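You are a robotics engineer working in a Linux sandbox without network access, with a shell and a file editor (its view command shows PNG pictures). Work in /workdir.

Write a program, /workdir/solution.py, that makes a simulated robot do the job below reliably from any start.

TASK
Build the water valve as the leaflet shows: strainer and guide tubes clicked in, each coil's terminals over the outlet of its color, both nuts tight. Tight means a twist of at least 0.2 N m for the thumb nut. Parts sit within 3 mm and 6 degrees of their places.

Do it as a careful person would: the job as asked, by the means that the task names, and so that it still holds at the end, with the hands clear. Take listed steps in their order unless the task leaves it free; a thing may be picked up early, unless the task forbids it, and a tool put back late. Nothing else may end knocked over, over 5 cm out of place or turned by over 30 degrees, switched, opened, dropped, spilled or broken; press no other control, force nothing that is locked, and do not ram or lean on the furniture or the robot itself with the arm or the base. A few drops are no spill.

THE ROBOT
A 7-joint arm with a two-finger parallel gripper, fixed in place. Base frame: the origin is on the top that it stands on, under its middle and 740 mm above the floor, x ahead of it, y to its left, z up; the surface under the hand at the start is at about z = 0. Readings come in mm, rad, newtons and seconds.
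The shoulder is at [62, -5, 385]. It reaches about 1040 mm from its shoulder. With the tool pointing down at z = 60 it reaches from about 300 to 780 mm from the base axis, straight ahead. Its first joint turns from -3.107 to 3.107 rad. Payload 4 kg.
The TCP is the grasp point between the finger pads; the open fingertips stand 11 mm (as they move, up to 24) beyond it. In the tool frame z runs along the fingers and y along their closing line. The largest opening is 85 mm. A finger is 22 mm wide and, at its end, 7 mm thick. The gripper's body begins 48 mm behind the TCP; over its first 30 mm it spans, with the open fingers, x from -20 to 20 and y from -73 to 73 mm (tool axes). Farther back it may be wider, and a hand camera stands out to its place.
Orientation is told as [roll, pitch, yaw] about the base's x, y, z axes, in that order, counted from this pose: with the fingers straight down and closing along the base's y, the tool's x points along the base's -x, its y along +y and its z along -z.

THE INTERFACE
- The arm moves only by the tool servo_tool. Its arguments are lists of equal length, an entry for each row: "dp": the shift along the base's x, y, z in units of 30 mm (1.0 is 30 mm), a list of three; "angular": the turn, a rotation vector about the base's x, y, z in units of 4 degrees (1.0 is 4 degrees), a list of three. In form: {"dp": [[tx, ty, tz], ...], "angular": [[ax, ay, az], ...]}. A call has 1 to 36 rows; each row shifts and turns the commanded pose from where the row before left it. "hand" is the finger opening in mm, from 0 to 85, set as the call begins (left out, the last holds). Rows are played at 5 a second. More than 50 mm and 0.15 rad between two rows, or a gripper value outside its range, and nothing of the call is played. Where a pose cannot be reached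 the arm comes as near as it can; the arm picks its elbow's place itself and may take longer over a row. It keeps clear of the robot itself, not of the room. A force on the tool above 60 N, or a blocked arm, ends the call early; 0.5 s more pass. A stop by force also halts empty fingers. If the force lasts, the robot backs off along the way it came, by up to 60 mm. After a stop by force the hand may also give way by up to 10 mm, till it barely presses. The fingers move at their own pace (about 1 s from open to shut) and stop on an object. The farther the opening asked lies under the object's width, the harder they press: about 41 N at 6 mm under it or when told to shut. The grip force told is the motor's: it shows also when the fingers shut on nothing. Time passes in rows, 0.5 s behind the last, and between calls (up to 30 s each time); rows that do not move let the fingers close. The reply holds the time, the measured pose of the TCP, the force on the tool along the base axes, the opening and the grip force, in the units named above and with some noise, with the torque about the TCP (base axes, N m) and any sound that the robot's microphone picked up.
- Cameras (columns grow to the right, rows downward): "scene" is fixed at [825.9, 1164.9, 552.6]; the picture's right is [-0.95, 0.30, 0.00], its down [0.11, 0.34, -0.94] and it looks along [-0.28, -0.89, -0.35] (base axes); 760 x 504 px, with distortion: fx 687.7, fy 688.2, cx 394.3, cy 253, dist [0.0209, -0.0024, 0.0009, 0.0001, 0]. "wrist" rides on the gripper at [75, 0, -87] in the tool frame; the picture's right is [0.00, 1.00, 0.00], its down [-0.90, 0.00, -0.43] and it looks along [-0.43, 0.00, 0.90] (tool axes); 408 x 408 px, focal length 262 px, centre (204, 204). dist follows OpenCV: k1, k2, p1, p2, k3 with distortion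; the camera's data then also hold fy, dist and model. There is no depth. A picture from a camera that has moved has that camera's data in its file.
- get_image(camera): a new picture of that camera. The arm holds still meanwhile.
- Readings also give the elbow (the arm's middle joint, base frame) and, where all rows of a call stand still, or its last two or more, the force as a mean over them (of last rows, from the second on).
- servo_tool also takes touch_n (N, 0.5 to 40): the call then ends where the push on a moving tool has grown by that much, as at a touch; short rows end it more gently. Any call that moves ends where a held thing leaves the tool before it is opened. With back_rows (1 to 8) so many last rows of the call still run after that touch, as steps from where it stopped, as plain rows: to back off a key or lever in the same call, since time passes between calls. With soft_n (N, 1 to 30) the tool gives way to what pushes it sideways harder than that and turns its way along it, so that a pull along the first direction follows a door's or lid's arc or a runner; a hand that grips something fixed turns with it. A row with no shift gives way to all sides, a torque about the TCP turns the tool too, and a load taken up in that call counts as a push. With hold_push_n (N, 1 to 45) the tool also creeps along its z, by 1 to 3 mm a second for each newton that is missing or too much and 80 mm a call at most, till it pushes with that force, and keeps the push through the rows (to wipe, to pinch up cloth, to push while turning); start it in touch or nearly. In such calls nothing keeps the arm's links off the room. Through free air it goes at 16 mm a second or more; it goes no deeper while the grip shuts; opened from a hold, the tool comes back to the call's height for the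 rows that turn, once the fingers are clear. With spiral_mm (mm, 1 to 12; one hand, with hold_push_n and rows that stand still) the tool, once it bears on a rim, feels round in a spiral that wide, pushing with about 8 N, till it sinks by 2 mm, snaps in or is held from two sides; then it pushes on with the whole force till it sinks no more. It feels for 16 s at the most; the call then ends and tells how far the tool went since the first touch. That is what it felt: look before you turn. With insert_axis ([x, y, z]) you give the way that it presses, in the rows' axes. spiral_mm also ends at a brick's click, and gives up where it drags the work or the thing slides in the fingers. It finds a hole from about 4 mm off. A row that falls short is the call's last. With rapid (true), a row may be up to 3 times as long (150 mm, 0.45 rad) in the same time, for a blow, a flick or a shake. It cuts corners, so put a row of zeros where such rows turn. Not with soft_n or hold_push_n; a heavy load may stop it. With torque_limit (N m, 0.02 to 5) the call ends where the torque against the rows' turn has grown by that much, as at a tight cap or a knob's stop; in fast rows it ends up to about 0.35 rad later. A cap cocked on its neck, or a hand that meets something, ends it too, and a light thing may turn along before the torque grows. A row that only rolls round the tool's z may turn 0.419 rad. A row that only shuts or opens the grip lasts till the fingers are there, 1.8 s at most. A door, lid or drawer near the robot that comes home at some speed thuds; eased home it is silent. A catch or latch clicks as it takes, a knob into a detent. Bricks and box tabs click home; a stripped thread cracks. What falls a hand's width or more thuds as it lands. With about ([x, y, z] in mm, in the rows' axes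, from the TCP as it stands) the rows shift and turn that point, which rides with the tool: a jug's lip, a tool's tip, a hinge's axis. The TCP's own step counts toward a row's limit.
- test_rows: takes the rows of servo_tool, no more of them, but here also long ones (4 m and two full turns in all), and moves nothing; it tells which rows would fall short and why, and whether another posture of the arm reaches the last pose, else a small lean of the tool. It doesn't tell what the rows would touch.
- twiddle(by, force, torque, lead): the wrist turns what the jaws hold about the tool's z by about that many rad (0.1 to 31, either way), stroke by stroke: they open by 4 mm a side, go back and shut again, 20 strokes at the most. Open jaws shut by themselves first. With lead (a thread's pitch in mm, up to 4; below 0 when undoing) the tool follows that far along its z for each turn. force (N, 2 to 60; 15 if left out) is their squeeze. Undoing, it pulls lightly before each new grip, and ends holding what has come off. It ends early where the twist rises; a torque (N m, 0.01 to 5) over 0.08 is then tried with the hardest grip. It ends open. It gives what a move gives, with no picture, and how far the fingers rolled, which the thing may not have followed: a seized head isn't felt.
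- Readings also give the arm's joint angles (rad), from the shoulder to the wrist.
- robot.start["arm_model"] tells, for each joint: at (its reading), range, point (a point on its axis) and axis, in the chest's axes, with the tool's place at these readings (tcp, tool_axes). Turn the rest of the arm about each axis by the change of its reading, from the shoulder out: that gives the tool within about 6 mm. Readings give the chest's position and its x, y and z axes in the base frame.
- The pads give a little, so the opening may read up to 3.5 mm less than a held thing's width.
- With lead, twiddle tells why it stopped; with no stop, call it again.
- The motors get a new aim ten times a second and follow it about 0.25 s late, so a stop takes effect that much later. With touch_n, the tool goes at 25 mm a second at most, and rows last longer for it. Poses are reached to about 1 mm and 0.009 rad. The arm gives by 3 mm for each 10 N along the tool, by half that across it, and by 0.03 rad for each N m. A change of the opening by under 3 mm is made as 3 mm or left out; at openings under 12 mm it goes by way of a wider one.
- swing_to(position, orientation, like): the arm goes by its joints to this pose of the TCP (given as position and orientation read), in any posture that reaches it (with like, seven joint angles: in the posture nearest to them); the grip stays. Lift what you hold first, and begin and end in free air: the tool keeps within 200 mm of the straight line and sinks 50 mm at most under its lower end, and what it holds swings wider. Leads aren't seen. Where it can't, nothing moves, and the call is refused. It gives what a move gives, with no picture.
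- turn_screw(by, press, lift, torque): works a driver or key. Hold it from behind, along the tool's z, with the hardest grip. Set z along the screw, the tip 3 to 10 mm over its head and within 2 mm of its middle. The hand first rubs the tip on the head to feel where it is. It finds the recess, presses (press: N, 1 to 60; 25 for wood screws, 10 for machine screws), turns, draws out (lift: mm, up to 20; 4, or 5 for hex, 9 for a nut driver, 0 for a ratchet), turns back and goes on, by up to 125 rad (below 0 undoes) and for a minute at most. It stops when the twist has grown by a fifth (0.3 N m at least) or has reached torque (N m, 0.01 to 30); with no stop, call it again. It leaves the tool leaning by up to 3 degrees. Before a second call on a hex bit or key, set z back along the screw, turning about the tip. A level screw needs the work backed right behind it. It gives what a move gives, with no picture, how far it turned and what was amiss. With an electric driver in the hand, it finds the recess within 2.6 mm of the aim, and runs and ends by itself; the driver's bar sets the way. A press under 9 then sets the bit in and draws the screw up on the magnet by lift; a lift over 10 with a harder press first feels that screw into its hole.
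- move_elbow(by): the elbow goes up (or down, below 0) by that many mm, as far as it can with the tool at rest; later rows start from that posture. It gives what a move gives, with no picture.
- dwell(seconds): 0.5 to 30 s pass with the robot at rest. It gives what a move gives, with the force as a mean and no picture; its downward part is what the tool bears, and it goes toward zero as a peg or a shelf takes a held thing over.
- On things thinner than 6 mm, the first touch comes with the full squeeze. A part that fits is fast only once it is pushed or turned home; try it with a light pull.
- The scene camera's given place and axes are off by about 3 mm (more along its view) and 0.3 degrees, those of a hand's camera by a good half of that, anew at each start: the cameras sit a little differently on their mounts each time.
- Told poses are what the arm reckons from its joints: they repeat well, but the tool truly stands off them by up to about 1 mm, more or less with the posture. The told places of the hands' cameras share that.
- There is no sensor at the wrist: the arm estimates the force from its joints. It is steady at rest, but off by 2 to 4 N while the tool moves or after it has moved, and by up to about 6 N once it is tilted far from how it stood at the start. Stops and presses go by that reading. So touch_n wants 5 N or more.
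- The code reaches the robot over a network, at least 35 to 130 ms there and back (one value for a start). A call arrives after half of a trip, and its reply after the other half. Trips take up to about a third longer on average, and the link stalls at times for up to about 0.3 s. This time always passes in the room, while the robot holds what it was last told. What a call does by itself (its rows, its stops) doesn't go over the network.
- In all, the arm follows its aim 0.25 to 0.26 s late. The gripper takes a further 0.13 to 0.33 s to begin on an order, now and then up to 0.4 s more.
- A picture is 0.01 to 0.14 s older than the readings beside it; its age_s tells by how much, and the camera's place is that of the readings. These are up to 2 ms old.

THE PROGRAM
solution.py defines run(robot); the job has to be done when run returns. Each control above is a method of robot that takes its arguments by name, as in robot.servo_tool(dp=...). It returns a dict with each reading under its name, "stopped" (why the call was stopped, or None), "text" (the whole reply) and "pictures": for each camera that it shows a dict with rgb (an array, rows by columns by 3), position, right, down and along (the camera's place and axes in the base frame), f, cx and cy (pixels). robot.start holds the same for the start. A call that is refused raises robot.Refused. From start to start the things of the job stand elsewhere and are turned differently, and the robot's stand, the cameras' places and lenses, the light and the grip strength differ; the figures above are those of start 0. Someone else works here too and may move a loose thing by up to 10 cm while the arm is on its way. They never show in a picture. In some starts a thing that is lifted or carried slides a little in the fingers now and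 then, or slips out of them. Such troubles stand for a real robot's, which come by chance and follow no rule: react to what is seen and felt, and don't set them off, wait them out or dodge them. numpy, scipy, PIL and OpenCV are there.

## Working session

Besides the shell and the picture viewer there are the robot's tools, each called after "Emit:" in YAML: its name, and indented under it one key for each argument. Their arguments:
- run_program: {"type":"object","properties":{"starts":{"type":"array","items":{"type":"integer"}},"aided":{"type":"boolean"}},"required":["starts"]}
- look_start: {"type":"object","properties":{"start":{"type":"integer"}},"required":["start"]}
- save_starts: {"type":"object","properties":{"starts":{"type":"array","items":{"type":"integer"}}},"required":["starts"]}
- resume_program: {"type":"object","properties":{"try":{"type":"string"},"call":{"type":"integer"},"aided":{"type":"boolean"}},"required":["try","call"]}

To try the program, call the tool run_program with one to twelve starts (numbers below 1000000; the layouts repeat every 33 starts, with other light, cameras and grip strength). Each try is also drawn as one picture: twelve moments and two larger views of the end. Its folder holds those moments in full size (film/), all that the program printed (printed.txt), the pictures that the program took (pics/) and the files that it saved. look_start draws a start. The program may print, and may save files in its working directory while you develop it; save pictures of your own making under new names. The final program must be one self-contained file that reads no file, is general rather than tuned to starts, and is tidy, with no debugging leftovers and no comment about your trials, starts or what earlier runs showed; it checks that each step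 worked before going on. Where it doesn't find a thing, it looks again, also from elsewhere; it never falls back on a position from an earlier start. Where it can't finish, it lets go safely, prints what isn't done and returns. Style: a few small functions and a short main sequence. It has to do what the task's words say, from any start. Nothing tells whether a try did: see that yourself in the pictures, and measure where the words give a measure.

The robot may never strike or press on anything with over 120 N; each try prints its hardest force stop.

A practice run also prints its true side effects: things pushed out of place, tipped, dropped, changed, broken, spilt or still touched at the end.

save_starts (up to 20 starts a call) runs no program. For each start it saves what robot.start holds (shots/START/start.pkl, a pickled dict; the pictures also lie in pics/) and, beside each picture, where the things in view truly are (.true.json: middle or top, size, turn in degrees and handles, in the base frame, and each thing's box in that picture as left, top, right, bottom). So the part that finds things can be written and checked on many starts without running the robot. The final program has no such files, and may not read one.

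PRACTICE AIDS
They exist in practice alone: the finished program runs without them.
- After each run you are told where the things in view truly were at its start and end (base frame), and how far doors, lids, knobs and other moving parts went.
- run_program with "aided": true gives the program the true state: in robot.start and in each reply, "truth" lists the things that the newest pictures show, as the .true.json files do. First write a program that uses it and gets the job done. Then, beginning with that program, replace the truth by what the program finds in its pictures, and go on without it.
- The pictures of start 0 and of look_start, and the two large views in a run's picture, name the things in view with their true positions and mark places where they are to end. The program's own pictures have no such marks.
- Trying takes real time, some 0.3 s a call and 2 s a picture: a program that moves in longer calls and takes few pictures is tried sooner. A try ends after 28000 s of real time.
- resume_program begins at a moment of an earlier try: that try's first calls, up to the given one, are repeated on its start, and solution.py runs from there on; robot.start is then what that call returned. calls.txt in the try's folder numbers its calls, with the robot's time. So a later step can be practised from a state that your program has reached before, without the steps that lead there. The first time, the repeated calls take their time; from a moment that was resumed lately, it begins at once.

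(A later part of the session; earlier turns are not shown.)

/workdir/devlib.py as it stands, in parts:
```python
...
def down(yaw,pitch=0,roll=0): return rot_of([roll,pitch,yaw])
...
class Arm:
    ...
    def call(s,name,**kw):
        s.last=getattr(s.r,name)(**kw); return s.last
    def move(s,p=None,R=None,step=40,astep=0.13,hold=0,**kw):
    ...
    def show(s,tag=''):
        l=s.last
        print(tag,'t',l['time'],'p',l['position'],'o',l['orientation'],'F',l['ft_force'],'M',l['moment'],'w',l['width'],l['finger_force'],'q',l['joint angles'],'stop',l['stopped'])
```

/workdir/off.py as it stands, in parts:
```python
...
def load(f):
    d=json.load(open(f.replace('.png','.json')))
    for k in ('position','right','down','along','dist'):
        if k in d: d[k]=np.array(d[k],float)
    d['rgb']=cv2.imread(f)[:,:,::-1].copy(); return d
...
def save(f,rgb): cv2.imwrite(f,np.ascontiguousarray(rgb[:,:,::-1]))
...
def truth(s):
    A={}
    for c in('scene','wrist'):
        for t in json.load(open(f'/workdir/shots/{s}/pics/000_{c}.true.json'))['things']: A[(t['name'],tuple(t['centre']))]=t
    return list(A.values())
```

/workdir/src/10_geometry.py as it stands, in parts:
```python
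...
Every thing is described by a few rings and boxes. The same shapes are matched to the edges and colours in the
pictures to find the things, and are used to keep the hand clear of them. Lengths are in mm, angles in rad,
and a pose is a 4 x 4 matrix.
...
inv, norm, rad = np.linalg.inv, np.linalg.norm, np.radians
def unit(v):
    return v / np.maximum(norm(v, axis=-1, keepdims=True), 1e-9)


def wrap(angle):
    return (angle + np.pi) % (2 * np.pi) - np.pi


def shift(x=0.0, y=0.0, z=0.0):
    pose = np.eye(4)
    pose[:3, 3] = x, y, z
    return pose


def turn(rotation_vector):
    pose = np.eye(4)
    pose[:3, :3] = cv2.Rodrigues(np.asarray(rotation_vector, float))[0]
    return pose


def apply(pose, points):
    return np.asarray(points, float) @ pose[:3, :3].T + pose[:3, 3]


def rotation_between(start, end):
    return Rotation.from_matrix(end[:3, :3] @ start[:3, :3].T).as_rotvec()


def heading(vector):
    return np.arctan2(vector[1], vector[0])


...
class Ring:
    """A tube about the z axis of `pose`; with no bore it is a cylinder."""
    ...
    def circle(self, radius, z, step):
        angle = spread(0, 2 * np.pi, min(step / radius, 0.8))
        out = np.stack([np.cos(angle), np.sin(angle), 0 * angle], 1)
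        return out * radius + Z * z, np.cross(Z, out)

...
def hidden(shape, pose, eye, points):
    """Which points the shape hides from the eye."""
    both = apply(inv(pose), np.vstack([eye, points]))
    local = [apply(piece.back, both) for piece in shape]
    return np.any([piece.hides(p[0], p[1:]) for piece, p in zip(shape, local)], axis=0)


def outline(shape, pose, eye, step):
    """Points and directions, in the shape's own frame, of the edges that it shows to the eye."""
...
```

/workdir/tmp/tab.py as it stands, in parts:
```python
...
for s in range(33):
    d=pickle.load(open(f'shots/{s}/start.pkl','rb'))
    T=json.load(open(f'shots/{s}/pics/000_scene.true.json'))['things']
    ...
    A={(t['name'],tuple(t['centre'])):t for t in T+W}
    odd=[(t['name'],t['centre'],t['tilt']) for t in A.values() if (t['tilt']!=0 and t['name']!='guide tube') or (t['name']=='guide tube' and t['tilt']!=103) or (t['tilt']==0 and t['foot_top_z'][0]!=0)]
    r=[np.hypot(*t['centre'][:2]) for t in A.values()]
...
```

View /workdir/tmp/a.png

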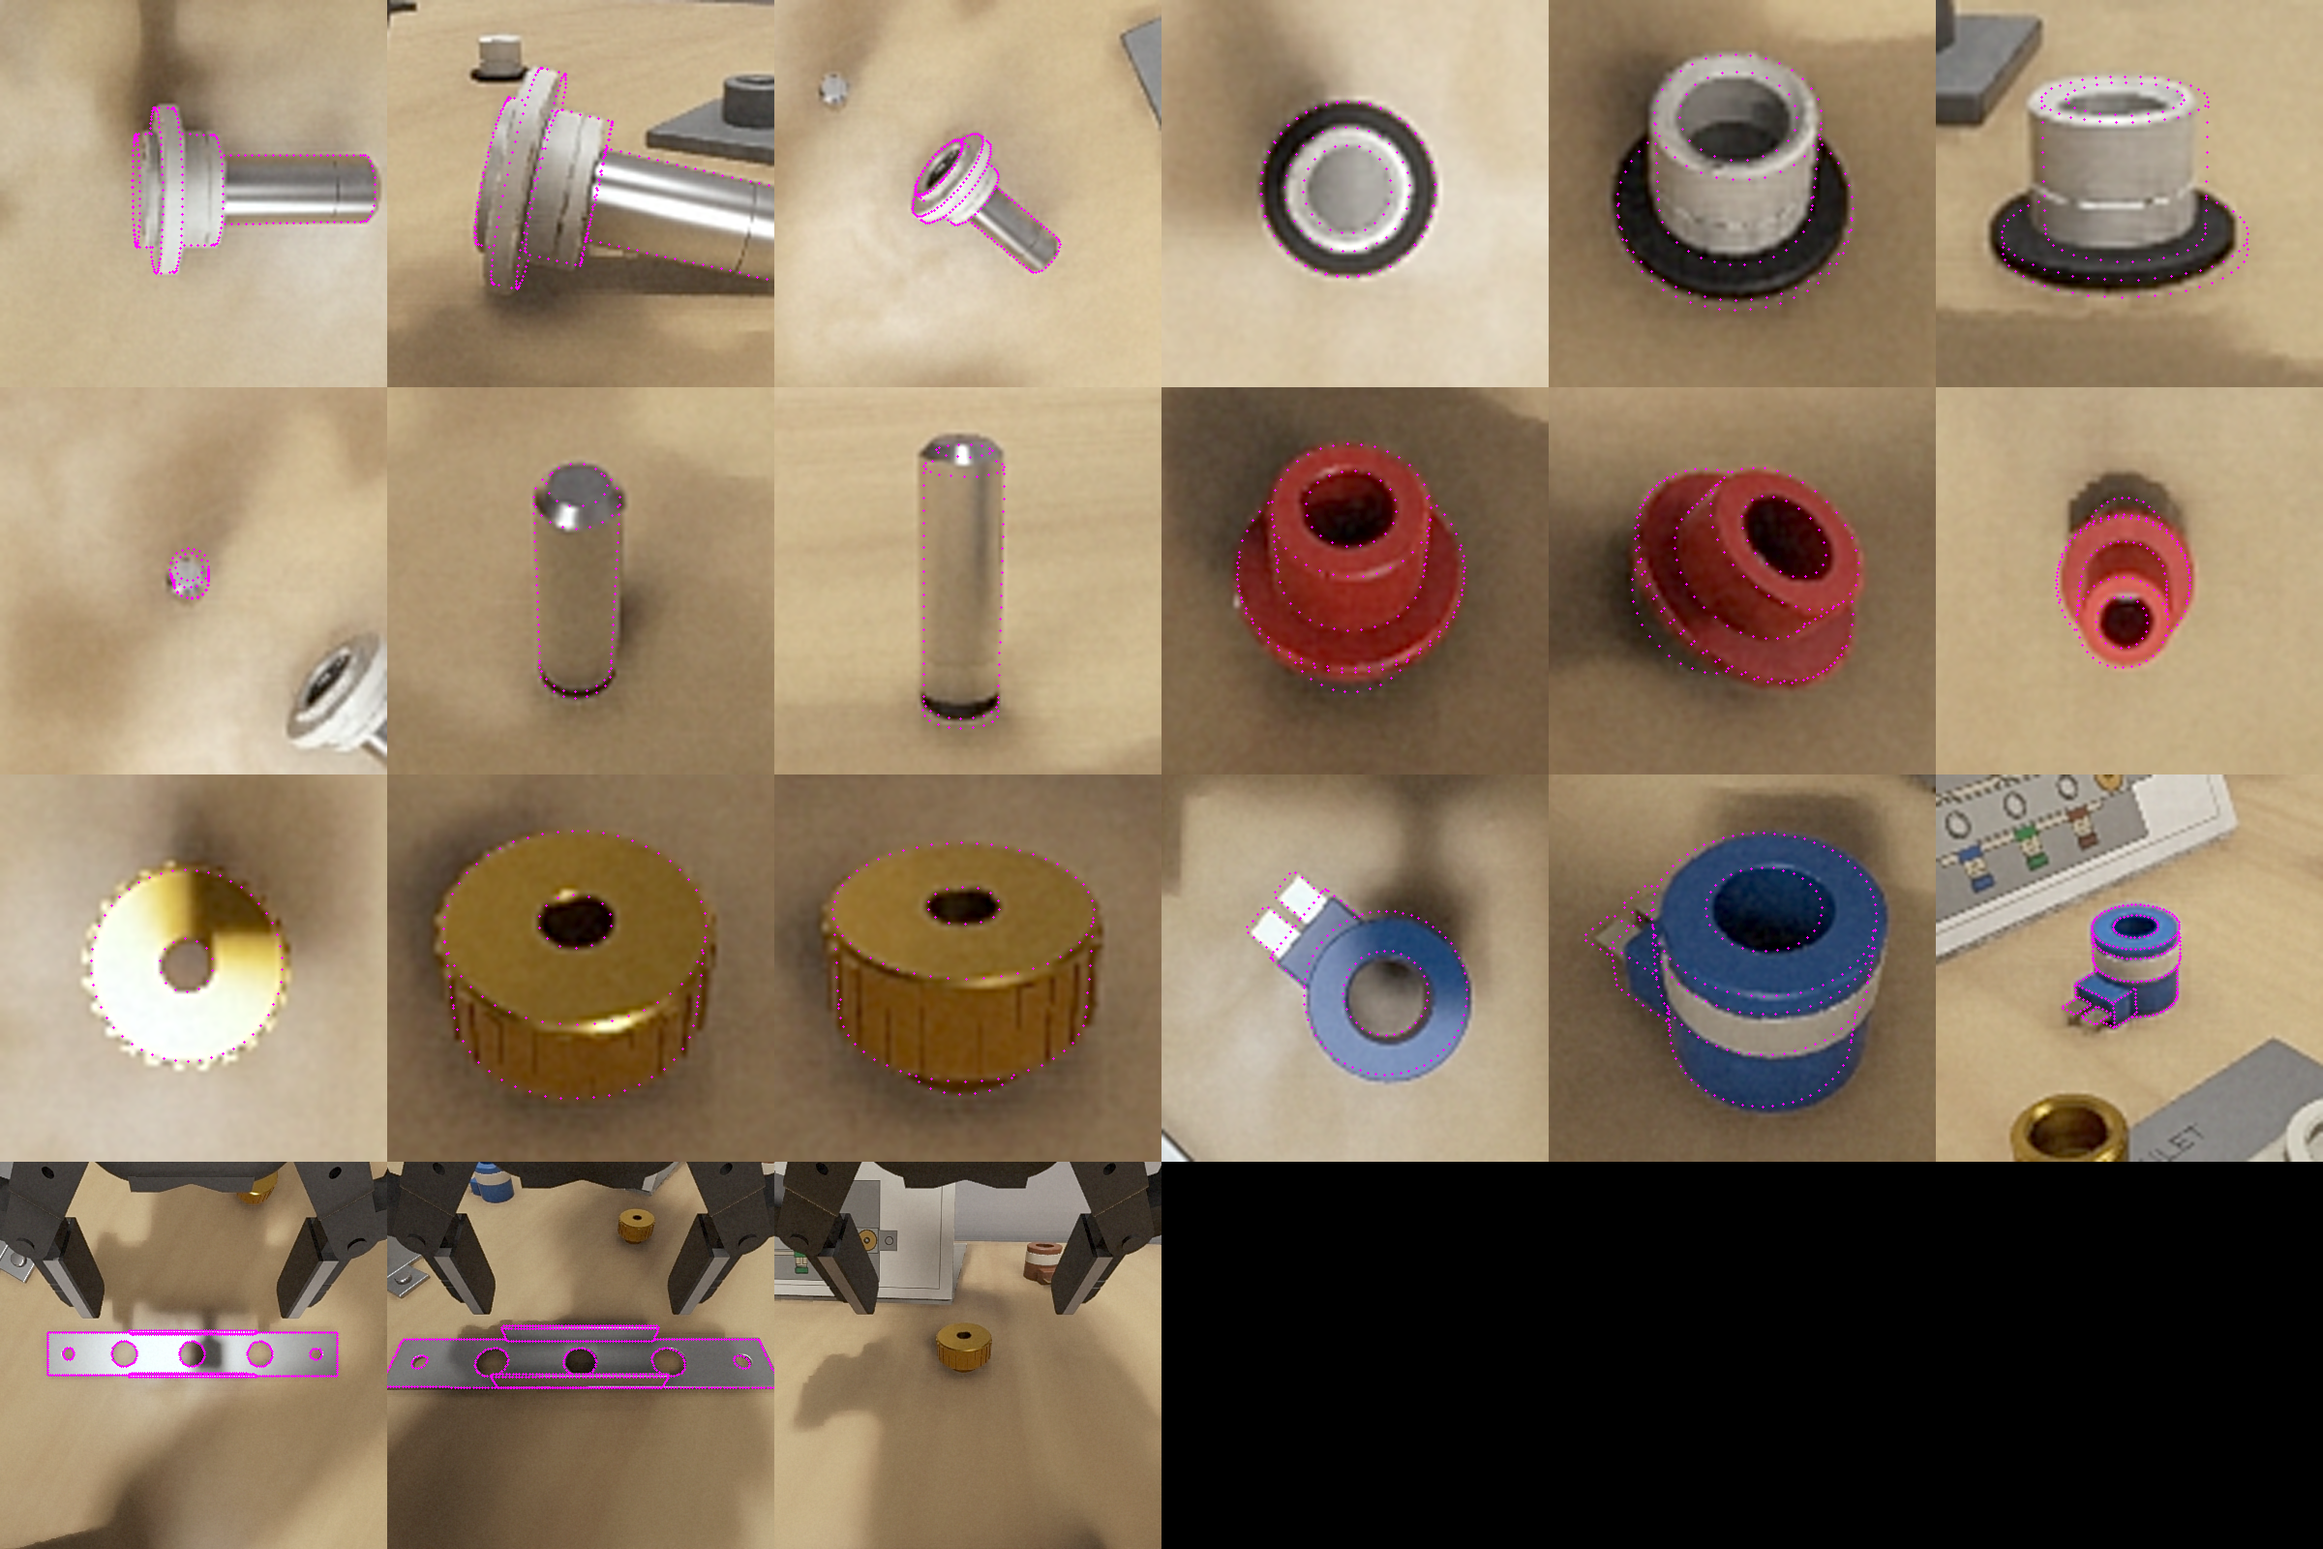

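```bash
cd /workdir && cat > src/15_models.py <<'E'
# The valve's frame lies on the table under the middle seat: x runs along the seats, y towards the inlet.
SEATS = {"blue": -46.0, "green": 0.0, "brown": 46.0}
STUDS = (-84.0, 84.0)
INLET = (0.0, 52.0)
PLATE = Box((-99.5, 99.5), (-49.5, 69.5), (0, 3))
VALVE = [PLATE, Box((-67.7, 67.7), (-19.7, 19.7), (3, 28)), Ring(14, 3, 34, "brass", 9.5, shift(*INLET), "Tt"),
         Ring(7.5, -40, -19, None, 0, shift(0, 0, 15) @ turn(X * rad(90)), "")]
for colour, x in SEATS.items():
    outlet = shift(x, 0, 15) @ turn(X * rad(90))
    VALVE += [Ring(17.6, 28, 35, None, 12.4, shift(x)), Ring(4.4, 28, 30, None, 0, shift(x), "T"),
              Ring(7, 19, 35, None, 0, outlet, ""), Ring(8.1, 35, 41, colour, 0, outlet)]
for x in STUDS:
    VALVE += [Ring(5.5, 3, 76, None, 0, shift(x), "T"), Ring(2.9, 76, 96, None, 0, shift(x), ""),
              Box(sorted(np.sign(x) * np.array([99.5, 122])), (-11.7, 11.7), (0, 3))]

# A part's frame lies under its axis, with z up as it sits in the valve.
SHAPES = {
    "strainer": [Ring(8.5, 0, 14, None, rims="B"), Ring(12.8, 14, 17, "red"), Ring(8.2, 17, 28, "red", 4.7)],
    "diaphragm": [Ring(12, 0, 2, "black"), Ring(7.8, 2, 15, "white", 5.5)],
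    "plunger": [Ring(4.75, 0, 1.5, "black", rims="B"), Ring(4.75, 1.5, 32), Ring(3.3, 32, 34, "white", rims="T")],
    "tube": [Ring(11.7, 0, 3.8, "white", 8.5, rims="Bb"), Ring(17, 3.8, 7.5, "white", 8.5, rims="TB"),
             Ring(11.5, 7.5, 16, "white", rims="T"), Ring(7.2, 16, 49.5)],
    "yoke": [Box((-98, 98), (-14.7, 14.7), (0, 2.5), "white",
                 holes=[(x, 0, 8.4) for x in SEATS.values()] + [(x, 0, 3.8) for x in STUDS]),
             Box((-40, 40), (-14.7, -13), (2.5, 14)), Box((-40, 40), (13, 14.7), (2.5, 14))],
    "nut": [Ring(6, 0, 6.2, "brass", 3.3, rims="Bb"), Ring(12.1, 6.2, 17.2, "brass", 3.3)],
}
for colour in SEATS:
    SHAPES[colour + " coil"] = [
        Ring(14.6, 0, 14.7, colour, 7.7, rims="Bb"), Ring(15, 14.7, 23.3, None, 7.7, rims="B"),
        Ring(14.9, 23.3, 27.5, colour, 7.7), Box((-9, 9), (-22.2, -11), (1.5, 11.7), colour),
        Box((-7.8, -1.2), (-30.3, -22.2), (6, 7)), Box((1.2, 7.8), (-30.3, -22.2), (6, 7))]

E
cat > src/20_vision.py <<'E'

# ---------------------------------------------------------------- pictures

class View:
    """A picture with its camera."""

    def __init__(self, picture):
        self.rgb = picture["rgb"].astype(np.float32)
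        self.focal = np.array([picture["f"], picture.get("fy", picture["f"])])
        self.centre = np.array([picture["cx"], picture["cy"]]) - 0.5
        if "dist" in picture:
            lens = np.array([[self.focal[0], 0, self.centre[0]], [0, self.focal[1], self.centre[1]], [0, 0, 1]])
            self.rgb = cv2.undistort(self.rgb, lens, np.asarray(picture["dist"], float))
        axes = np.array([picture[name] for name in ("right", "down", "along")]).T
        self.pose = shift(*picture["position"]) @ turn(Rotation.from_matrix(axes).as_rotvec())
        self.free = np.ones(self.rgb.shape[:2], np.float32)
        self.smooth = cv2.GaussianBlur(self.rgb, (0, 0), 0.6)
        self.grain = {}

    @property
    def eye(self):
        return self.pose[:3, 3]

    def project(self, points):
        local = (points - self.eye) @ self.pose[:3, :3]
        return local[..., :2] / np.maximum(local[..., 2:], 1) * self.focal + self.centre

    def ground(self, pixels, z):
        """Where the rays through these pixels meet the height z."""
        flat = (np.asarray(pixels, float) - self.centre) / self.focal
        rays = np.concatenate([flat, np.ones_like(flat[..., :1])], -1) @ self.pose[:3, :3].T
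        return self.eye + rays * (z - self.eye[2]) / np.minimum(rays[..., 2:], -1e-3)

    def pixel_size(self, point):
        return norm(point - self.eye) / self.focal[0]

    def edge_field(self, blur):
        """Each pixel's edge as the cosine and sine of twice its direction, near 0 where there is no clear edge."""
        if blur not in self.grain:
            if blur:
                self.grain[blur] = cv2.GaussianBlur(self.edge_field(0), (0, 0), blur)
            else:
                level = np.log(self.smooth + 30)
                dx, dy = (cv2.Scharr(level, -1, *order, scale=1 / 32) for order in ((1, 0), (0, 1)))
                xx, yy, xy = (dx * dx).sum(2), (dy * dy).sum(2), (dx * dy).sum(2)
                self.grain[0] = np.dstack([yy - xx, -2 * xy]) / (xx + yy + 0.035 ** 2)[..., None] * self.free[..., None]
        return self.grain[blur]


def sample(image, pixels):
    grid = np.asarray(pixels, np.float32).reshape(-1, pixels.shape[-2], 2)
    values = cv2.remap(image, grid, None, cv2.INTER_LINEAR)
    return values.reshape(pixels.shape[:-1] + image.shape[2:])


def seen_edges(shape, pose, view, others, spacing):
    """The shape's edge points (own frame) that nothing hides, their directions in the picture, and their share."""
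    points, directions = outline(shape, pose, view.eye, spacing * view.pixel_size(pose[:3, 3]))
    placed = apply(pose, points)
    pixels = view.project(placed)
    along = view.project(apply(pose, points + 0.01 * directions)) - pixels
    seen = sample(view.free, pixels) > 0.9
    for other, other_pose in others:
        seen &= ~hidden(other, other_pose, view.eye, placed)
    return points[seen], unit(along[seen]), seen.mean()


def edge_scores(shape, pose, shifts, view, others=(), blur=0, spacing=2.0):
    """How well the shape's edges lie on the picture's, for each shift of its pose, and the share of them seen."""
    points, along, share = seen_edges(shape, pose, view, others, spacing)
    if len(points) < 6:
        return np.zeros(len(shifts)), 0.0
    field = sample(view.edge_field(blur), view.project(apply(pose, points) + shifts[:, None]))
    doubled = np.stack([along[:, 0] ** 2 - along[:, 1] ** 2, 2 * along[:, 0] * along[:, 1]], 1)
    return (field * doubled).sum(2).mean(1), share


def square(reach, step):
    run = np.arange(-round(reach / step), round(reach / step) + 1) * step
    return np.array([(x, y, 0.0) for x in run for y in run])


def nearest_edges(view, pixels, across, reach):
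    """How far across each point the clearest near edge lies in the picture, and how clear it is."""
    run = np.arange(-reach - 0.75, reach + 0.76, 0.25)
    line = pixels[:, None] + across[:, None] * run[:, None]
    beside = (across @ [[0, 1], [-1, 0]])[:, None]
    values = sum(sample(view.smooth, line + k * beside) for k in (-1, 0, 1)) / 3
    slope, run = norm(values[:, 4:] - values[:, :-4], axis=2), run[3:-3]
    before, here, after = slope[:, :-2], slope[:, 1:-1], slope[:, 2:]
    worth = ((here >= before) & (here > after)) * np.sqrt(here) * np.exp(-(run / reach) ** 2)
    best = np.arange(len(pixels)), worth.argmax(1)
    between = (before - after)[best] / np.minimum((before - 2 * here + after)[best], -1e-6) / 2
    strength = here[best] / (values.mean((1, 2)) + 30)
    return run[best[1]] + 0.25 * between, (worth[best] > 0) * strength ** 2 / (strength ** 2 + 0.08 ** 2)


def refine(shape, pose, views, slack, others=(), reaches=(3, 2, 1.5, 1.5), spacing=2.0):
    """Moves a pose till the shape's edges lie on the pictures'.

    Each row of `slack` is one way in which the pose may be off, and by how much: a shift and a turn about the
    shape's origin, both along the base's axes.
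    """
    def moved(amounts):
        twist = amounts @ slack
        return shift(*pose[:3, 3] + twist[:3]) @ turn(twist[3:]) @ shift(*-pose[:3, 3]) @ pose

    amounts = np.zeros(len(slack))
    for reach in reaches:
        rows = []
        for view in views:
            points, along, _ = seen_edges(shape, moved(amounts), view, others, spacing)
            if len(points) < 6:
                continue
            across, pixels = along @ [[0, 1], [-1, 0]], view.project(apply(moved(amounts), points))
            slopes = [((view.project(apply(moved(amounts + step), points)) - pixels) * across).sum(1) / 0.01
                      for step in 0.01 * np.eye(len(slack))]
            rows.append(np.column_stack([*nearest_edges(view, pixels, across, reach), *slopes]))
        if not rows:
            break
        table, step = np.vstack(rows), 0 * amounts
        gaps, clear, slopes = table[:, 0], table[:, 1], table[:, 2:]
        for _ in range(8):
            weighted = slopes.T * clear / (1 + ((gaps - slopes @ step) * 2.5 / reach) ** 2) ** 2
            step = np.linalg.solve(weighted @ slopes + np.eye(len(slack)), weighted @ gaps - amounts)
        amounts += step
    return moved(amounts)


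def slack(x=0.0, y=0.0, z=0.0, roll=0.0, pitch=0.0, yaw=0.0):
    rows = np.diag([x, y, z, rad(roll), rad(pitch), rad(yaw)])
    return rows[rows.any(1)]


def blobs(mask, least=3):
    _, _, stats, centres = cv2.connectedComponentsWithStats(mask.astype(np.uint8))
    return centres[1:][stats[1:, cv2.CC_STAT_AREA] >= least]

E
cat > build.sh <<'E'
#!/bin/bash
cd /workdir; cat src/[0-9]*.py > valve.py
E
chmod +x build.sh; ./build.sh
cat > tmp/t_scene.py <<'E'
from valve import *
import off,pickle,time,sys
def find_valve(view):
    r,g,b=np.log(view.smooth+20).transpose(2,0,1)
    best=[]
    for colour,mask in (('green',g-np.maximum(r,b)>0.08),('blue',(b-r>0.4)&(b>g))):
        for seed in view.ground(blobs(mask),17):
            if not 150<norm(seed[:2])<850: continue
            sh=square(9,3)
            for yaw in rad(np.arange(0,360,5)):
                pose=shift(*seed[:2])@turn(Z*yaw)@shift(-SEATS[colour],39)
                if abs(wrap(heading(pose[:3,1])-heading(pose[:3,3])))>rad(95): continue
                sc,share=edge_scores(VALVE,pose,sh,view,blur=1.0,spacing=3)
                best.append((sc.max()*share,shift(*sh[sc.argmax()])@pose))
    best.sort(key=lambda b:-b[0]); out=[]
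    for s,p in best[:6]:
        p=refine(VALVE,p,[view],slack(10,10,0,yaw=5))
        out.append((edge_scores(VALVE,p,np.zeros((1,3)),view)[0][0],p,s))
    return max(out,key=lambda b:b[0]),best
V={};ims=[]
for s in range(33):
    t=time.time()
    v=View(pickle.load(open(f'shots/{s}/start.pkl','rb'))['pictures']['scene'])
    (sc,p,c),best=find_valve(v); V[s]=p
    other=[b[0] for b in best if norm(b[1][:3,3]-p[:3,3])>25]
    print(s,'%.2f coarse %.2f other %.2f'%(sc,c,max(other+[0])),p[:2,3].round(),np.degrees(heading(p[:,0])).round(1),'base in valve frame',inv(p)[:2,3].round(),'n',len(best),'%.1fs'%(time.time()-t))
pickle.dump(V,open('tmp/V.pkl','wb'))
E
python3 tmp/t_scene.py
```

```text
0 0.51 coarse 0.31 other 0.14 [384. -50.] -135.4 base in valve frame [ 238. -305.] n 281 2.6s
1 0.55 coarse 0.45 other 0.17 [ 272. -145.] -135.4 base in valve frame [  92. -294.] n 441 4.0s
2 0.54 coarse 0.46 other 0.14 [309. 327.] -90.5 base in valve frame [ 330. -306.] n 362 3.4s
3 0.56 coarse 0.47 other 0.15 [ 314. -110.] -135.2 base in valve frame [ 145. -299.] n 444 4.3s
4 0.55 coarse 0.44 other 0.15 [ 320. -116.] -135.8 base in valve frame [ 149. -306.] n 444 4.2s
5 0.51 coarse 0.40 other 0.15 [387. -40.] -134.6 base in valve frame [ 243. -303.] n 398 3.9s
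6 0.56 coarse 0.44 other 0.19 [ 289. -295.] 179.8 base in valve frame [ 290. -294.] n 483 4.5s
7 0.61 coarse 0.50 other 0.16 [359. -75.] -135.0 base in valve frame [ 200. -307.] n 400 3.9s
8 0.57 coarse 0.43 other 0.13 [449.  35.] -135.0 base in valve frame [ 342. -293.] n 554 4.7s
9 0.51 coarse 0.22 other 0.16 [308.  37.] -135.0 base in valve frame [ 244. -191.] n 363 3.1s
10 0.56 coarse 0.44 other 0.18 [386.  36.] -135.2 base in valve frame [ 299. -246.] n 484 4.7s
11 0.52 coarse 0.30 other 0.14 [ 356. -293.] 179.7 base in valve frame [ 357. -292.] n 360 3.1s
12 0.56 coarse 0.46 other 0.17 [300. 245.] -90.2 base in valve frame [ 246. -299.] n 283 2.9s
13 0.56 coarse 0.41 other 0.14 [449.  40.] -135.4 base in valve frame [ 348. -288.] n 553 4.9s
14 0.49 coarse 0.26 other 0.16 [ 242. -253.] 179.9 base in valve frame [ 242. -252.] n 440 3.8s
15 0.57 coarse 0.42 other 0.12 [456.  35.] -135.1 base in valve frame [ 347. -297.] n 518 4.8s
16 0.62 coarse 0.48 other 0.18 [382.  39.] -135.4 base in valve frame [ 299. -240.] n 445 4.5s
17 0.57 coarse 0.42 other 0.11 [ 246. -294.] 179.9 base in valve frame [ 246. -293.] n 439 4.8s
18 0.60 coarse 0.32 other 0.14 [527. 102.] -135.2 base in valve frame [ 446. -298.] n 324 3.2s
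19 0.56 coarse 0.45 other 0.22 [ 530. -116.] -45.3 base in valve frame [-455. -295.] n 276 2.8s
20 0.56 coarse 0.44 other 0.14 [384. -32.] -135.2 base in valve frame [ 250. -293.] n 481 4.5s
21 0.56 coarse 0.44 other 0.15 [ 305. -112.] -135.5 base in valve frame [ 139. -294.] n 281 2.8s
22 0.57 coarse 0.43 other 0.15 [529. 108.] -134.6 base in valve frame [ 449. -301.] n 479 4.5s
23 0.55 coarse 0.44 other 0.13 [ 249. -299.] 180.0 base in valve frame [ 249. -299.] n 438 4.4s
24 0.61 coarse 0.49 other 0.20 [457. -42.] -45.3 base in valve frame [-352. -295.] n 753 7.3s
25 0.47 coarse 0.37 other 0.13 [347. -79.] -135.0 base in valve frame [ 189. -301.] n 244 2.4s
26 0.53 coarse 0.30 other 0.16 [350.  89.] -134.9 base in valve frame [ 311. -185.] n 283 2.5s
27 0.54 coarse 0.41 other 0.20 [463. -44.] -45.1 base in valve frame [-358. -297.] n 316 2.7s
28 0.61 coarse 0.48 other 0.18 [ 527. -114.] -45.3 base in valve frame [-451. -295.] n 711 5.9s
29 0.47 coarse 0.36 other 0.16 [450.  24.] -135.2 base in valve frame [ 337. -300.] n 278 2.5s
30 0.60 coarse 0.30 other 0.14 [523. 176.] -135.2 base in valve frame [ 495. -244.] n 477 3.9s
31 0.48 coarse 0.37 other 0.14 [386. -50.] -135.4 base in valve frame [ 240. -307.] n 279 2.3s
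32 0.60 coarse 0.45 other 0.14 [250. 299.] -89.8 base in valve frame [ 298. -251.] n 440 4.0s
```

```bash
cd /workdir && cat > tmp/t_lay.py <<'E'
from valve import *
import off,pickle
V=pickle.load(open('tmp/V.pkl','rb'))
res=1.0; W,H=1500,900
acc=np.zeros((H,W,3)); cnt=np.zeros((H,W,1))+1e-6
g=np.stack(np.meshgrid(np.arange(W)-850.,500.-np.arange(H)),-1); G=np.dstack([g,0*g[...,:1]])
for s in range(33):
    v=View(pickle.load(open(f'shots/{s}/start.pkl','rb'))['pictures']['scene'])
    px=v.project(apply(V[s],G)); acc+=sample(v.rgb,px); cnt+=sample(v.free,px)[...,None]
im=np.clip(acc/cnt*1.3,0,255).astype(np.uint8)
col={'diaphragm':(0,0,0),'valve plunger':(255,0,255),'guide tube':(255,255,255),'inlet strainer':(255,0,0),'thumb nut':(255,255,0),'blue coil':(0,0,255),'green coil':(0,160,0),'brown coil':(110,50,0),'coil yoke':(0,255,255)}
for s in range(33):
    B=inv(V[s]); b=B[:3,3]; cv2.circle(im,(int(b[0]+850),int(500-b[1])),4,(90,90,90),1)
    for t in off.truth(s):
        p=apply(B,t['centre']); a=rad(t['yaw'])-heading(V[s][:,0]); q=(int(p[0]+850),int(500-p[1]))
        if t['name'] not in col: print(s,t['name'],p.round(),np.degrees(wrap(a)).round(1)); continue
        cv2.circle(im,q,4,col[t['name']],-1)
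        if t['name']=='coil yoke':
            d=np.array([np.cos(a),-np.sin(a)])*98; cv2.line(im,tuple((q-d).astype(int)),tuple((q+d).astype(int)),col[t['name']],1)
        if t['tilt']:
            a-=np.pi/2; d=np.array([np.cos(a),-np.sin(a)])*20; cv2.line(im,q,tuple((q+d).astype(int)),col[t['name']],2)
for x in range(-800,700,100): cv2.putText(im,str(x),(x+850,890),0,.45,(0,255,0),1); cv2.line(im,(x+850,870),(x+850,900),(0,255,0))
for y in range(-300,500,100): cv2.putText(im,str(y),(0,500-y),0,.45,(0,255,0),1); cv2.line(im,(0,500-y),(30,500-y),(0,255,0))
off.save('tmp/a.png',im)
E
python3 tmp/t_lay.py
```

```text
14 leaflet [ -6. 270. 133.] 3.1
21 plunger holder [-302.   30.    8.] -1.5
32 plunger holder [-270.   36.    8.] -0.2
```

View /workdir/tmp/a.png

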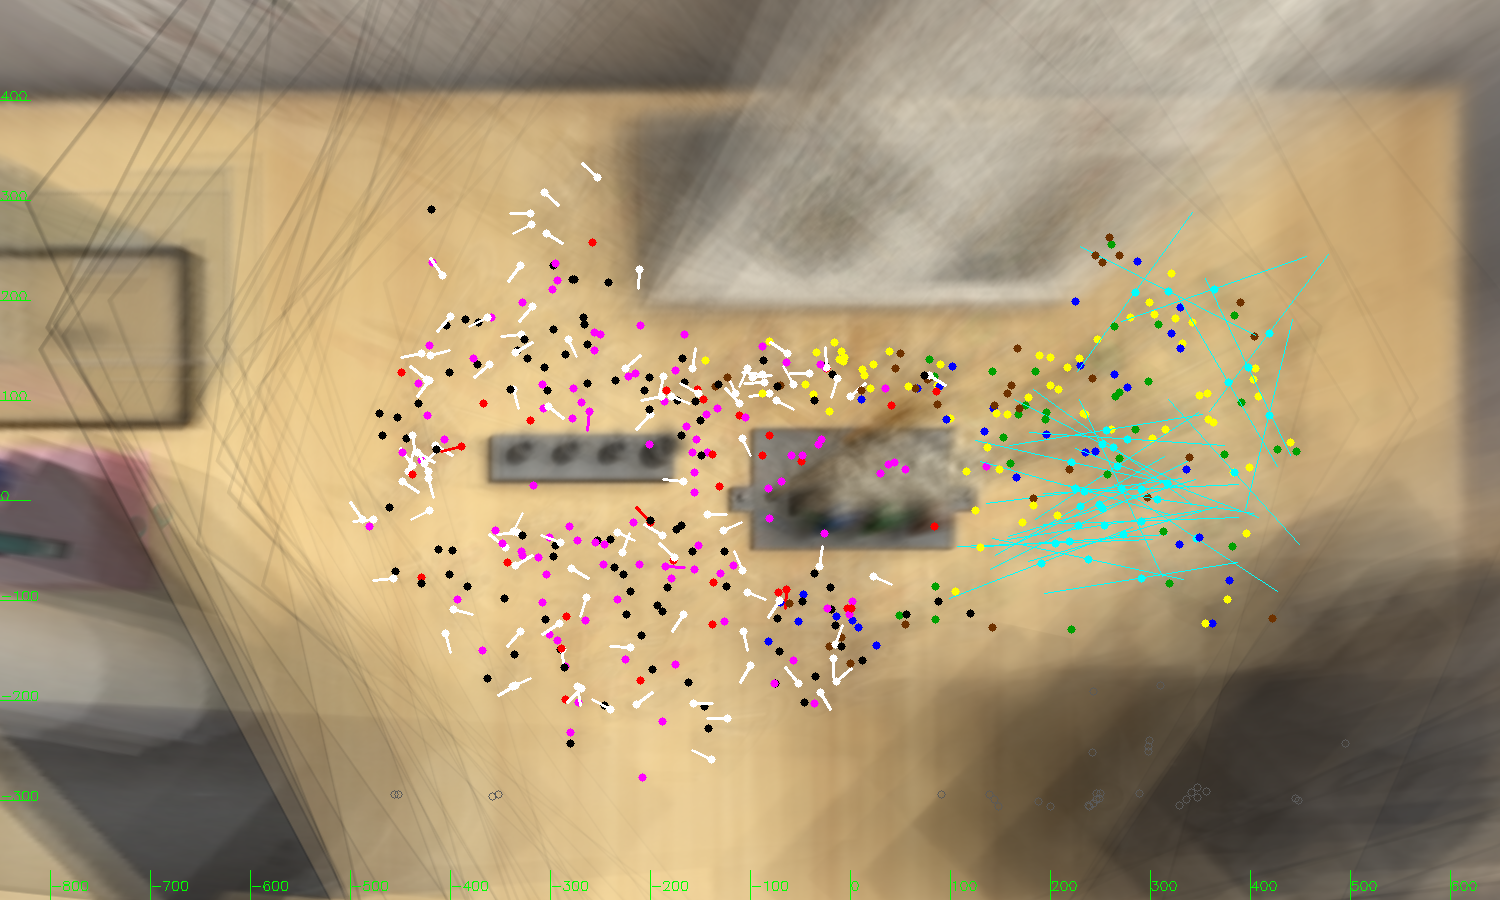

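```bash
cd /workdir && cat > solution.py <<'E'
import sys; sys.path.insert(0,'/workdir')
from devlib import *
def run(robot):
    a=Arm(robot)
    sc=robot.start['pictures']['scene']
    P=np.array([430,380,130.])
    d=P-sc['position']; yaw=np.arctan2(d[1],d[0])
    a.move([P[0],P[1],300],down(yaw)); a.show(); print(a.last['text'])
    a.move(P,down(yaw)); a.show('first')
    a.move(P,down(yaw)); a.show('again')
    a.move(P,down(yaw)); a.show('again')
    a.call('dwell',seconds=1); a.show('dwell')
    for w in (85,45,25,10,0):
        a.call('servo_tool',dp=[[0,0,0]],angular=[[0,0,0]],hand=w); a.show('w%d'%w)
        if w in (85,25): robot.get_image(camera='scene')
        robot.get_image(camera='wrist')
    a.move(P,down(yaw-np.pi/2),hand=25); a.show(); robot.get_image(camera='scene')
    for w in (85,60,40,25,12):
        a.move([P[0],P[1],35],down(yaw-np.pi/2),hand=w,hold=3); a.show('above')
        a.move([P[0],P[1],0],None,step=1.5,touch_n=5); a.show('touch%d'%w)
        if w==85: print(a.last['text'])
        a.call('dwell',seconds=0.5); a.show('dwell')
    a.move([P[0],P[1],100])
    for k in range(4):
        a.call('servo_tool',dp=[[0.01,0,0]],angular=[[0,0,0]]); a.show('+0.3')
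    r=robot.test_rows(dp=[[5,0,0],[10,0,0],[-15,0,0]],angular=[[0,0,0]]*3); print(r)
    r=robot.test_rows(dp=[[0,0,0]]*6,angular=[[0,0,-15]]*6); print(r)
    r=robot.test_rows(dp=[[1,0,0]],angular=[[0,0,0]]); print(r)
    r=robot.test_rows(dp=[[-5,-10,0],[-4,-2,-2]],angular=[[0,0,0]]*2); print(r)
E
```

```text
(no output)
```

Emit:
run_program:
  starts: [1]

```text
start 1: the program crashed; ended at 1520 s after 1018 calls; force stops 0; side effects: none; picture: runs/006_start1/film.png
truly, at the start (base frame, mm): diaphragm middle [348.0, 2.0, 8.0], turned 50.0 degrees; valve plunger middle [680.0, 40.0, 17.0], turned -8.0 degrees; blue coil middle [234.0, -311.0, 14.0], turned 161.0 degrees; diaphragm middle [405.0, 237.0, 8.0], turned 47.0 degrees; valve plunger middle [377.0, 49.0, 17.0], turned 45.0 degrees; green coil middle [155.0, -405.0, 14.0], turned -57.0 degrees; diaphragm middle [568.0, -72.0, 8.0], turned 43.0 degrees; valve plunger middle [368.0, 89.0, 17.0], turned -108.0 degrees; brown coil middle [184.0, -26.0, 14.0], turned -150.0 degrees; coil yoke middle [53.0, -312.0, 7.0], turned -119.0 degrees; guide tube middle [613.0, 125.0, 12.0], turned -76.0 degrees; guide tube middle [428.0, -140.0, 12.0], turned 68.0 degrees; guide tube middle [692.0, -118.0, 12.0], turned 164.0 degrees; thumb nut middle [382.0, -245.0, 9.0], turned -15.0 degrees; thumb nut middle [290.0, -288.0, 9.0], turned -110.0 degrees; inlet strainer middle [334.0, 197.0, 14.0], turned 135.0 degrees
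truly, at the end (base frame, mm): diaphragm middle [348.0, 2.0, 8.0], turned 50.0 degrees; valve plunger middle [680.0, 40.0, 17.0], turned -8.0 degrees; diaphragm middle [405.0, 237.0, 8.0], turned 47.0 degrees; valve plunger middle [377.0, 49.0, 17.0], turned 45.0 degrees; green coil middle [155.0, -405.0, 14.0], turned -57.0 degrees; diaphragm middle [568.0, -72.0, 8.0], turned 43.0 degrees; valve plunger middle [368.0, 89.0, 17.0], turned -108.0 degrees; brown coil middle [184.0, -26.0, 14.0], turned -150.0 degrees; coil yoke middle [53.0, -312.0, 7.0], turned -119.0 degrees; guide tube middle [613.0, 125.0, 12.0], turned -76.0 degrees; guide tube middle [428.0, -140.0, 12.0], turned 68.0 degrees; guide tube middle [692.0, -118.0, 12.0], turned 164.0 degrees; thumb nut middle [382.0, -245.0, 9.0], turned -15.0 degrees; thumb nut middle [290.0, -288.0, 9.0], turned -110.0 degrees; inlet strainer middle [334.0, 197.0, 14.0], turned 135.0 degrees; plunger holder middle [499.0, 25.0, 8.0], turned -135.0 degrees
w*h).as_matrix()@s.R,step,astep,**kw)
    ~~~~~~^^^^^^^^^^^^^^^^^^^^^^^^^^^^^^^^^^^^^^^^^^^^^^^^^^^^^^^^^^^^^^
  File "/workdir/devlib.py", line 30, in move
    return s.move(p,R,step,astep,hold,**kw)
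           ~~~~~~^^^^^^^^^^^^^^^^^^^^^^^^^^
  File "/workdir/devlib.py", line 30, in move
    return s.move(p,R,step,astep,hold,**kw)
           ~~~~~~^^^^^^^^^^^^^^^^^^^^^^^^^^
  File "/workdir/devlib.py", line 30, in move
    return s.move(p,R,step,astep,hold,**kw)
           ~~~~~~^^^^^^^^^^^^^^^^^^^^^^^^^^
  [Previous line repeated 982 more times]
  File "/workdir/devlib.py", line 28, in move
    s.move(s.p+d*h,Rot.from_rotvec(w*h).as_matrix()@s.R,step,astep,**kw)
    ~~~~~~^^^^^^^^^^^^^^^^^^^^^^^^^^^^^^^^^^^^^^^^^^^^^^^^^^^^^^^^^^^^^^
  File "/workdir/devlib.py", line 31, in move
    return s.call('servo_tool',dp=[(d/n/30).tolist()]*n+[[0,0,0]]*hold,angular=[(w/n/np.radians(4)).tolist()]*n+[[0,0,0]]*hold,**kw)
           ~~~~~~^^^^^^^^^^^^^^^^^^^^^^^^^^^^^^^^^^^^^^^^^^^^^^^^^^^^^^^^^^^^^^^^^^^^^^^^^^^^^^^^^^^^^^^^^^^^^^^^^^^^^^^^^^^^^^^^^^^
  File "/workdir/devlib.py", line 21, in call
    s.last=getattr(s.r,name)(**kw); return s.last
           ~~~~~~~~~~~~~~~~~^^^^^^
    ~~~~~~~~~^^^^^^^^^^^^^^^^^^^^^^^^^^^^^^^^^^^^^^^^^^^^^^^^^^^^^^^^^^^^^^^^^^^^^^^^^^^^^^^^^^^^
    for chunk in iterable:
                 ^^^^^^^^
    yield from _iterencode_dict(o, _current_indent_level)
    yield from chunks
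    yield from chunks
    yield from chunks
    yield buf + _floatstr(value)
                ~~~~~~~~~^^^^^^^
RecursionError: maximum recursion depth exceeded
```

```bash
cd /workdir; cut -c1-250 runs/006*/printed.txt | head -30; sed -n '1,8p;100,103p' runs/006*/calls.txt; ls runs/006*/pics
```

```text
 t 2.6 p [487.1, 94.4, 303.6] o [0.004, -0.007, -0.862] F [-0.6, 0.6, -2.2] M [-0.18, -0.41, 0.23] w 85.2 0.1 q [0.932, 1.347, 2.115, 1.728, -1.234, 2.047, -3.061] stop None
time: 2.6
position: [487.1, 94.4, 303.6]
orientation: [0.004, -0.007, -0.862]
ft_force: [-0.6, 0.6, -2.2]
moment: [-0.18, -0.41, 0.23]
width: 85.2
finger_force: 0.1
joint angles: [0.932, 1.347, 2.115, 1.728, -1.234, 2.047, -3.061]
elbow: [318.0, 320.9, 472.0]
out of reach, approached as far as the arm can: row 7 (row 7: joint 6, 7 at its end (1 is at the shoulder); short by 6.0 mm and 0.017 rad)
joints allow a turn about the tool's z of: [0.0, -6.283]
chest position: [0.0, 0.1, 384.8]
chest axes: [[1.0, 0.0, 0.0], [0.0, 1.0, 0.0], [0.0, 0.0, 1.0]]
first t 3.4 p [486.7, 94.2, 302.7] o [0.003, -0.005, -0.861] F [-0.7, 0.5, -2.4] M [-0.01, -0.39, 0.34] w 85.2 0.1 q [0.93, 1.349, 2.112, 1.73, -1.234, 2.046, -3.061] stop None
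again t 4.2 p [485.9, 94.4, 302.4] o [0.003, -0.005, -0.861] F [-0.5, 1.0, -2.5] M [-0.27, -0.36, 0.08] w 85.2 0.1 q [0.934, 1.349, 2.114, 1.731, -1.232, 2.046, -3.06] stop None
again t 5.0 p [485.0, 94.7, 301.5] o [0.003, -0.005, -0.861] F [-0.1, 1.1, -2.6] M [-0.18, -0.14, 0.13] w 85.2 0.0 q [0.935, 1.351, 2.112, 1.737, -1.232, 2.044, -3.058] stop None
dwell t 6.6 p [485.1, 94.7, 301.6] o [0.003, -0.005, -0.861] F [0.0, 1.1, -2.6] M [-0.18, -0.14, 0.13] w 85.2 0.1 q [0.935, 1.351, 2.112, 1.737, -1.232, 2.044, -3.058] stop None
w85 t 7.5 p [485.1, 94.7, 301.6] o [0.003, -0.005, -0.861] F [0.0, 1.1, -2.5] M [-0.18, -0.13, 0.13] w 85.2 0.1 q [0.935, 1.351, 2.112, 1.737, -1.232, 2.044, -3.058] stop None
w45 t 9.3 p [485.1, 94.7, 301.5] o [0.003, -0.005, -0.869] F [-0.6, 0.7, -2.3] M [0.04, -0.2, 0.09] w 45.2 0.1 q [0.935, 1.351, 2.114, 1.737, -1.232, 2.046, -3.067] stop None
w25 t 10.9 p [485.1, 94.7, 301.5] o [0.003, -0.005, -0.869] F [-0.6, 0.7, -2.4] M [0.04, -0.2, 0.09] w 25.2 0.1 q [0.935, 1.351, 2.114, 1.737, -1.232, 2.046, -3.067] stop None
w10 t 12.3 p [485.1, 94.7, 301.5] o [0.003, -0.005, -0.869] F [-0.7, 0.8, -2.3] M [0.02, -0.21, 0.09] w 10.5 0.0 q [0.935, 1.351, 2.114, 1.737, -1.232, 2.046, -3.067] stop None
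w0 t 13.6 p [485.1, 94.7, 301.4] o [0.003, -0.005, -0.869] F [-0.6, 0.7, -2.3] M [0.05, -0.21, 0.09] w 0.0 29.7 q [0.935, 1.351, 2.114, 1.737, -1.232, 2.046, -3.067] stop None
 t 15.1 p [484.0, 94.9, 300.2] o [0.01, 0.0, -0.869] F [-1.0, 0.7, -2.4] M [-0.05, -0.18, 0.08] w 24.8 0.1 q [0.935, 1.349, 2.11, 1.745, -1.236, 2.044, -3.06] stop None
above t 16.5 p [483.1, 95.2, 299.6] o [0.01, 0.0, -0.878] F [-1.8, 1.0, -2.3] M [-0.12, -0.37, 0.13] w 85.2 0.0 q [0.937, 1.351, 2.11, 1.749, -1.234, 2.044, -3.067] stop None
Traceback (most recent call last):
1 2.6 s servo_tool
2 3.4 s servo_tool
3 4.2 s servo_tool
4 5.0 s servo_tool
5 6.6 s dwell
6 7.5 s servo_tool
7 7.6 s get_image
8 7.7 s get_image
100 170.2 s servo_tool
101 171.2 s servo_tool
102 172.2 s servo_tool
103 173.2 s servo_tool
000_scene.json
000_scene.png
000_wrist.json
000_wrist.png
008_scene.json
008_scene.png
009_wrist.json
009_wrist.png
011_wrist.json
011_wrist.png
013_scene.json
013_scene.png
014_wrist.json
014_wrist.png
016_wrist.json
016_wrist.png
018_wrist.json
018_wrist.png
020_scene.json
020_scene.png
```

```bash
cd /workdir; ls -l --time-style=full-iso runs/006*/solution.py runs/006*/film.png | cut -c30-
cat > devlog.py <<'E'
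"""dev wrapper: logs all calls and replies to log.pkl in the run folder"""
import pickle, time
class Logged:
    def __init__(s,robot,limit=1500):
        s._r=robot; s.start=robot.start; s.Refused=robot.Refused; s._f=open('log.pkl','wb'); s.n=0; s._limit=limit; s._t0=time.time()
        s._put('start',{},robot.start)
    def _put(s,name,kw,r):
        r=dict(r); r['pictures']={c:{k:v for k,v in p.items()} for c,p in r.get('pictures',{}).items()}
        pickle.dump((s.n,name,kw,r,time.time()-s._t0),s._f); s._f.flush()
    def note(s,tag,**data):
        pickle.dump((s.n,'note',dict(tag=tag,**data),{},time.time()-s._t0),s._f); s._f.flush()
    def __getattr__(s,name):
        def call(**kw):
            if s.n>=s._limit: raise SystemExit('dev call limit')
            r=getattr(s._r,name)(**kw); s.n+=1; s._put(name,kw,r); return r
        return call
def read(run):
    import glob
    f=open(glob.glob(f'/workdir/runs/{run}*/log.pkl')[0],'rb'); out=[]
    while True:
        try: out.append(pickle.load(f))
        except EOFError: return out
E
cat > solution.py <<'E'
import sys; sys.path.insert(0,'/workdir')
from valve import *
from devlog import Logged
DOWN=np.diag([-1.,1,-1,1])
def azim(p): return np.arctan2(p[1],p[0]-60)
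def make(p,spin,lean=(0,0)):
    return shift(*p)@turn(Z*azim(p))@turn([lean[0],lean[1],0])@turn(Z*(np.pi+spin))@DOWN
def split(T):
    M=turn(-Z*azim(T[:3,3]))@T; z=M[:3,2]; ax=np.cross(-Z,z); lean=unit(ax)*np.arccos(np.clip(-z[2],-1,1))
    N=turn(-lean)@M@DOWN
    return T[:3,3],wrap(heading(N[:,0])-np.pi),lean[:2]
class Arm:
    def __init__(s,r): s.r=r; s.last=r.start
    @property
    def T(s):
        return shift(*s.last['position'])@turn(Rotation.from_euler('xyz',s.last['orientation']).as_rotvec())@DOWN
    def call(s,n,**kw): s.last=getattr(s.r,n)(**kw); return s.last
    def rows(s,path,**kw):
        P=[s.T]+path
        return s.call('servo_tool',dp=[((b[:3,3]-a[:3,3])/30).tolist() for a,b in zip(P,P[1:])],angular=[(rotation_between(a,b)/rad(4)).tolist() for a,b in zip(P,P[1:])],**kw)
    def go(s,T,step=42,hold=0,**kw):
        (p0,s0,l0),(p1,s1,l1)=split(s.T),split(T)
        if abs(s.last['joint angles'][6]-s0)>3.5: s0+=2*np.pi*np.sign(s.last['joint angles'][6])
        n=int(max(1,np.ceil(norm(p1-p0)/step),np.ceil((abs(s1-s0+azim(p1)-azim(p0))+norm(l1-l0))/0.12)))
        path=[make(p0+(p1-p0)*t,s0+(s1-s0)*t,l0+(l1-l0)*t) for t in np.arange(1,n+1)/n]+[T]*hold
        for k in range(0,len(path),36): s.rows(path[k:k+36],**kw)
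        s.err=np.r_[s.T[:3,3]-T[:3,3],np.degrees(rotation_between(T,s.T))]
    def show(s,tag=''):
        l=s.last
        print(tag,'t',l['time'],'p',l['position'],'err',s.err.round(2),'F',l['ft_force'],'w',l['width'],l['finger_force'],'q',l['joint angles'],'spin %.2f'%split(s.T)[1],l['stopped'] or '','REACH' if 'out of reach' in l['text'] else '')
def run(robot):
    robot=Logged(robot,150); a=Arm(robot)
    sc=robot.start['pictures']['scene']
    P=np.array([430,380,130.])
    d=P-sc['position']; yaw=np.arctan2(d[1],d[0])
    T=shift(*P)@turn(Z*yaw)@DOWN
    a.go(shift(z=170)@T); a.show()
    a.go(T); a.show('first')
    a.go(T); a.show('again')
    a.go(T); a.show('again')
    a.call('dwell',seconds=1); a.show('dwell')
    for w in (85,45,25,10,0):
        a.call('servo_tool',dp=[[0,0,0]],angular=[[0,0,0]],hand=w); a.show('w%d'%w)
        if w in (85,25): robot.get_image(camera='scene')
        robot.get_image(camera='wrist')
    T=T@turn(Z*np.pi/2)
    a.go(T,hand=25); a.show(); robot.get_image(camera='scene')
    for w in (85,60,40,25,12):
        a.go(shift(z=-100)@T,hand=w,hold=3); a.show('above')
        a.go(shift(z=-130)@T,step=1.5,touch_n=5); a.show('touch%d'%w)
        if w==85: print(a.last['text'])
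        a.call('dwell',seconds=0.5); a.show('dwell')
    a.go(T)
    for k in range(4):
        a.call('servo_tool',dp=[[0.01,0,0]],angular=[[0,0,0]]); a.show('+0.3')
    print(robot.test_rows(dp=[[5,0,0],[10,0,0],[-15,0,0]],angular=[[0,0,0]]*3))
    print(robot.test_rows(dp=[[0,0,0]]*6,angular=[[0,0,-15]]*6))
    print(robot.test_rows(dp=[[1,0,0]],angular=[[0,0,0]]))
    print(robot.test_rows(dp=[[-5,-10,0],[-4,-2,-2]],angular=[[0,0,0]]*2))
    rng=np.random.default_rng(0)
    for k in range(14):
        az=rng.uniform(0.2,1.4); r=rng.uniform(350,620); l=rng.uniform(-.55,.55,2)*(k%2)
        T=make([60+r*np.cos(az),r*np.sin(az),150],rng.uniform(-2.6,2.6),l); a.go(T); a.show('rnd %s'%l.round(2))
    a.call('move_elbow',by=200); a.show('elbow')
    print(time.time()-robot._t0)
import time
E
```

```text
362 1970-01-01 00:00:00.000000000 +0000 runs/006_start1/film.png
460 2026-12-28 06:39:26.587885046 +0000 runs/006_start1/solution.py
```

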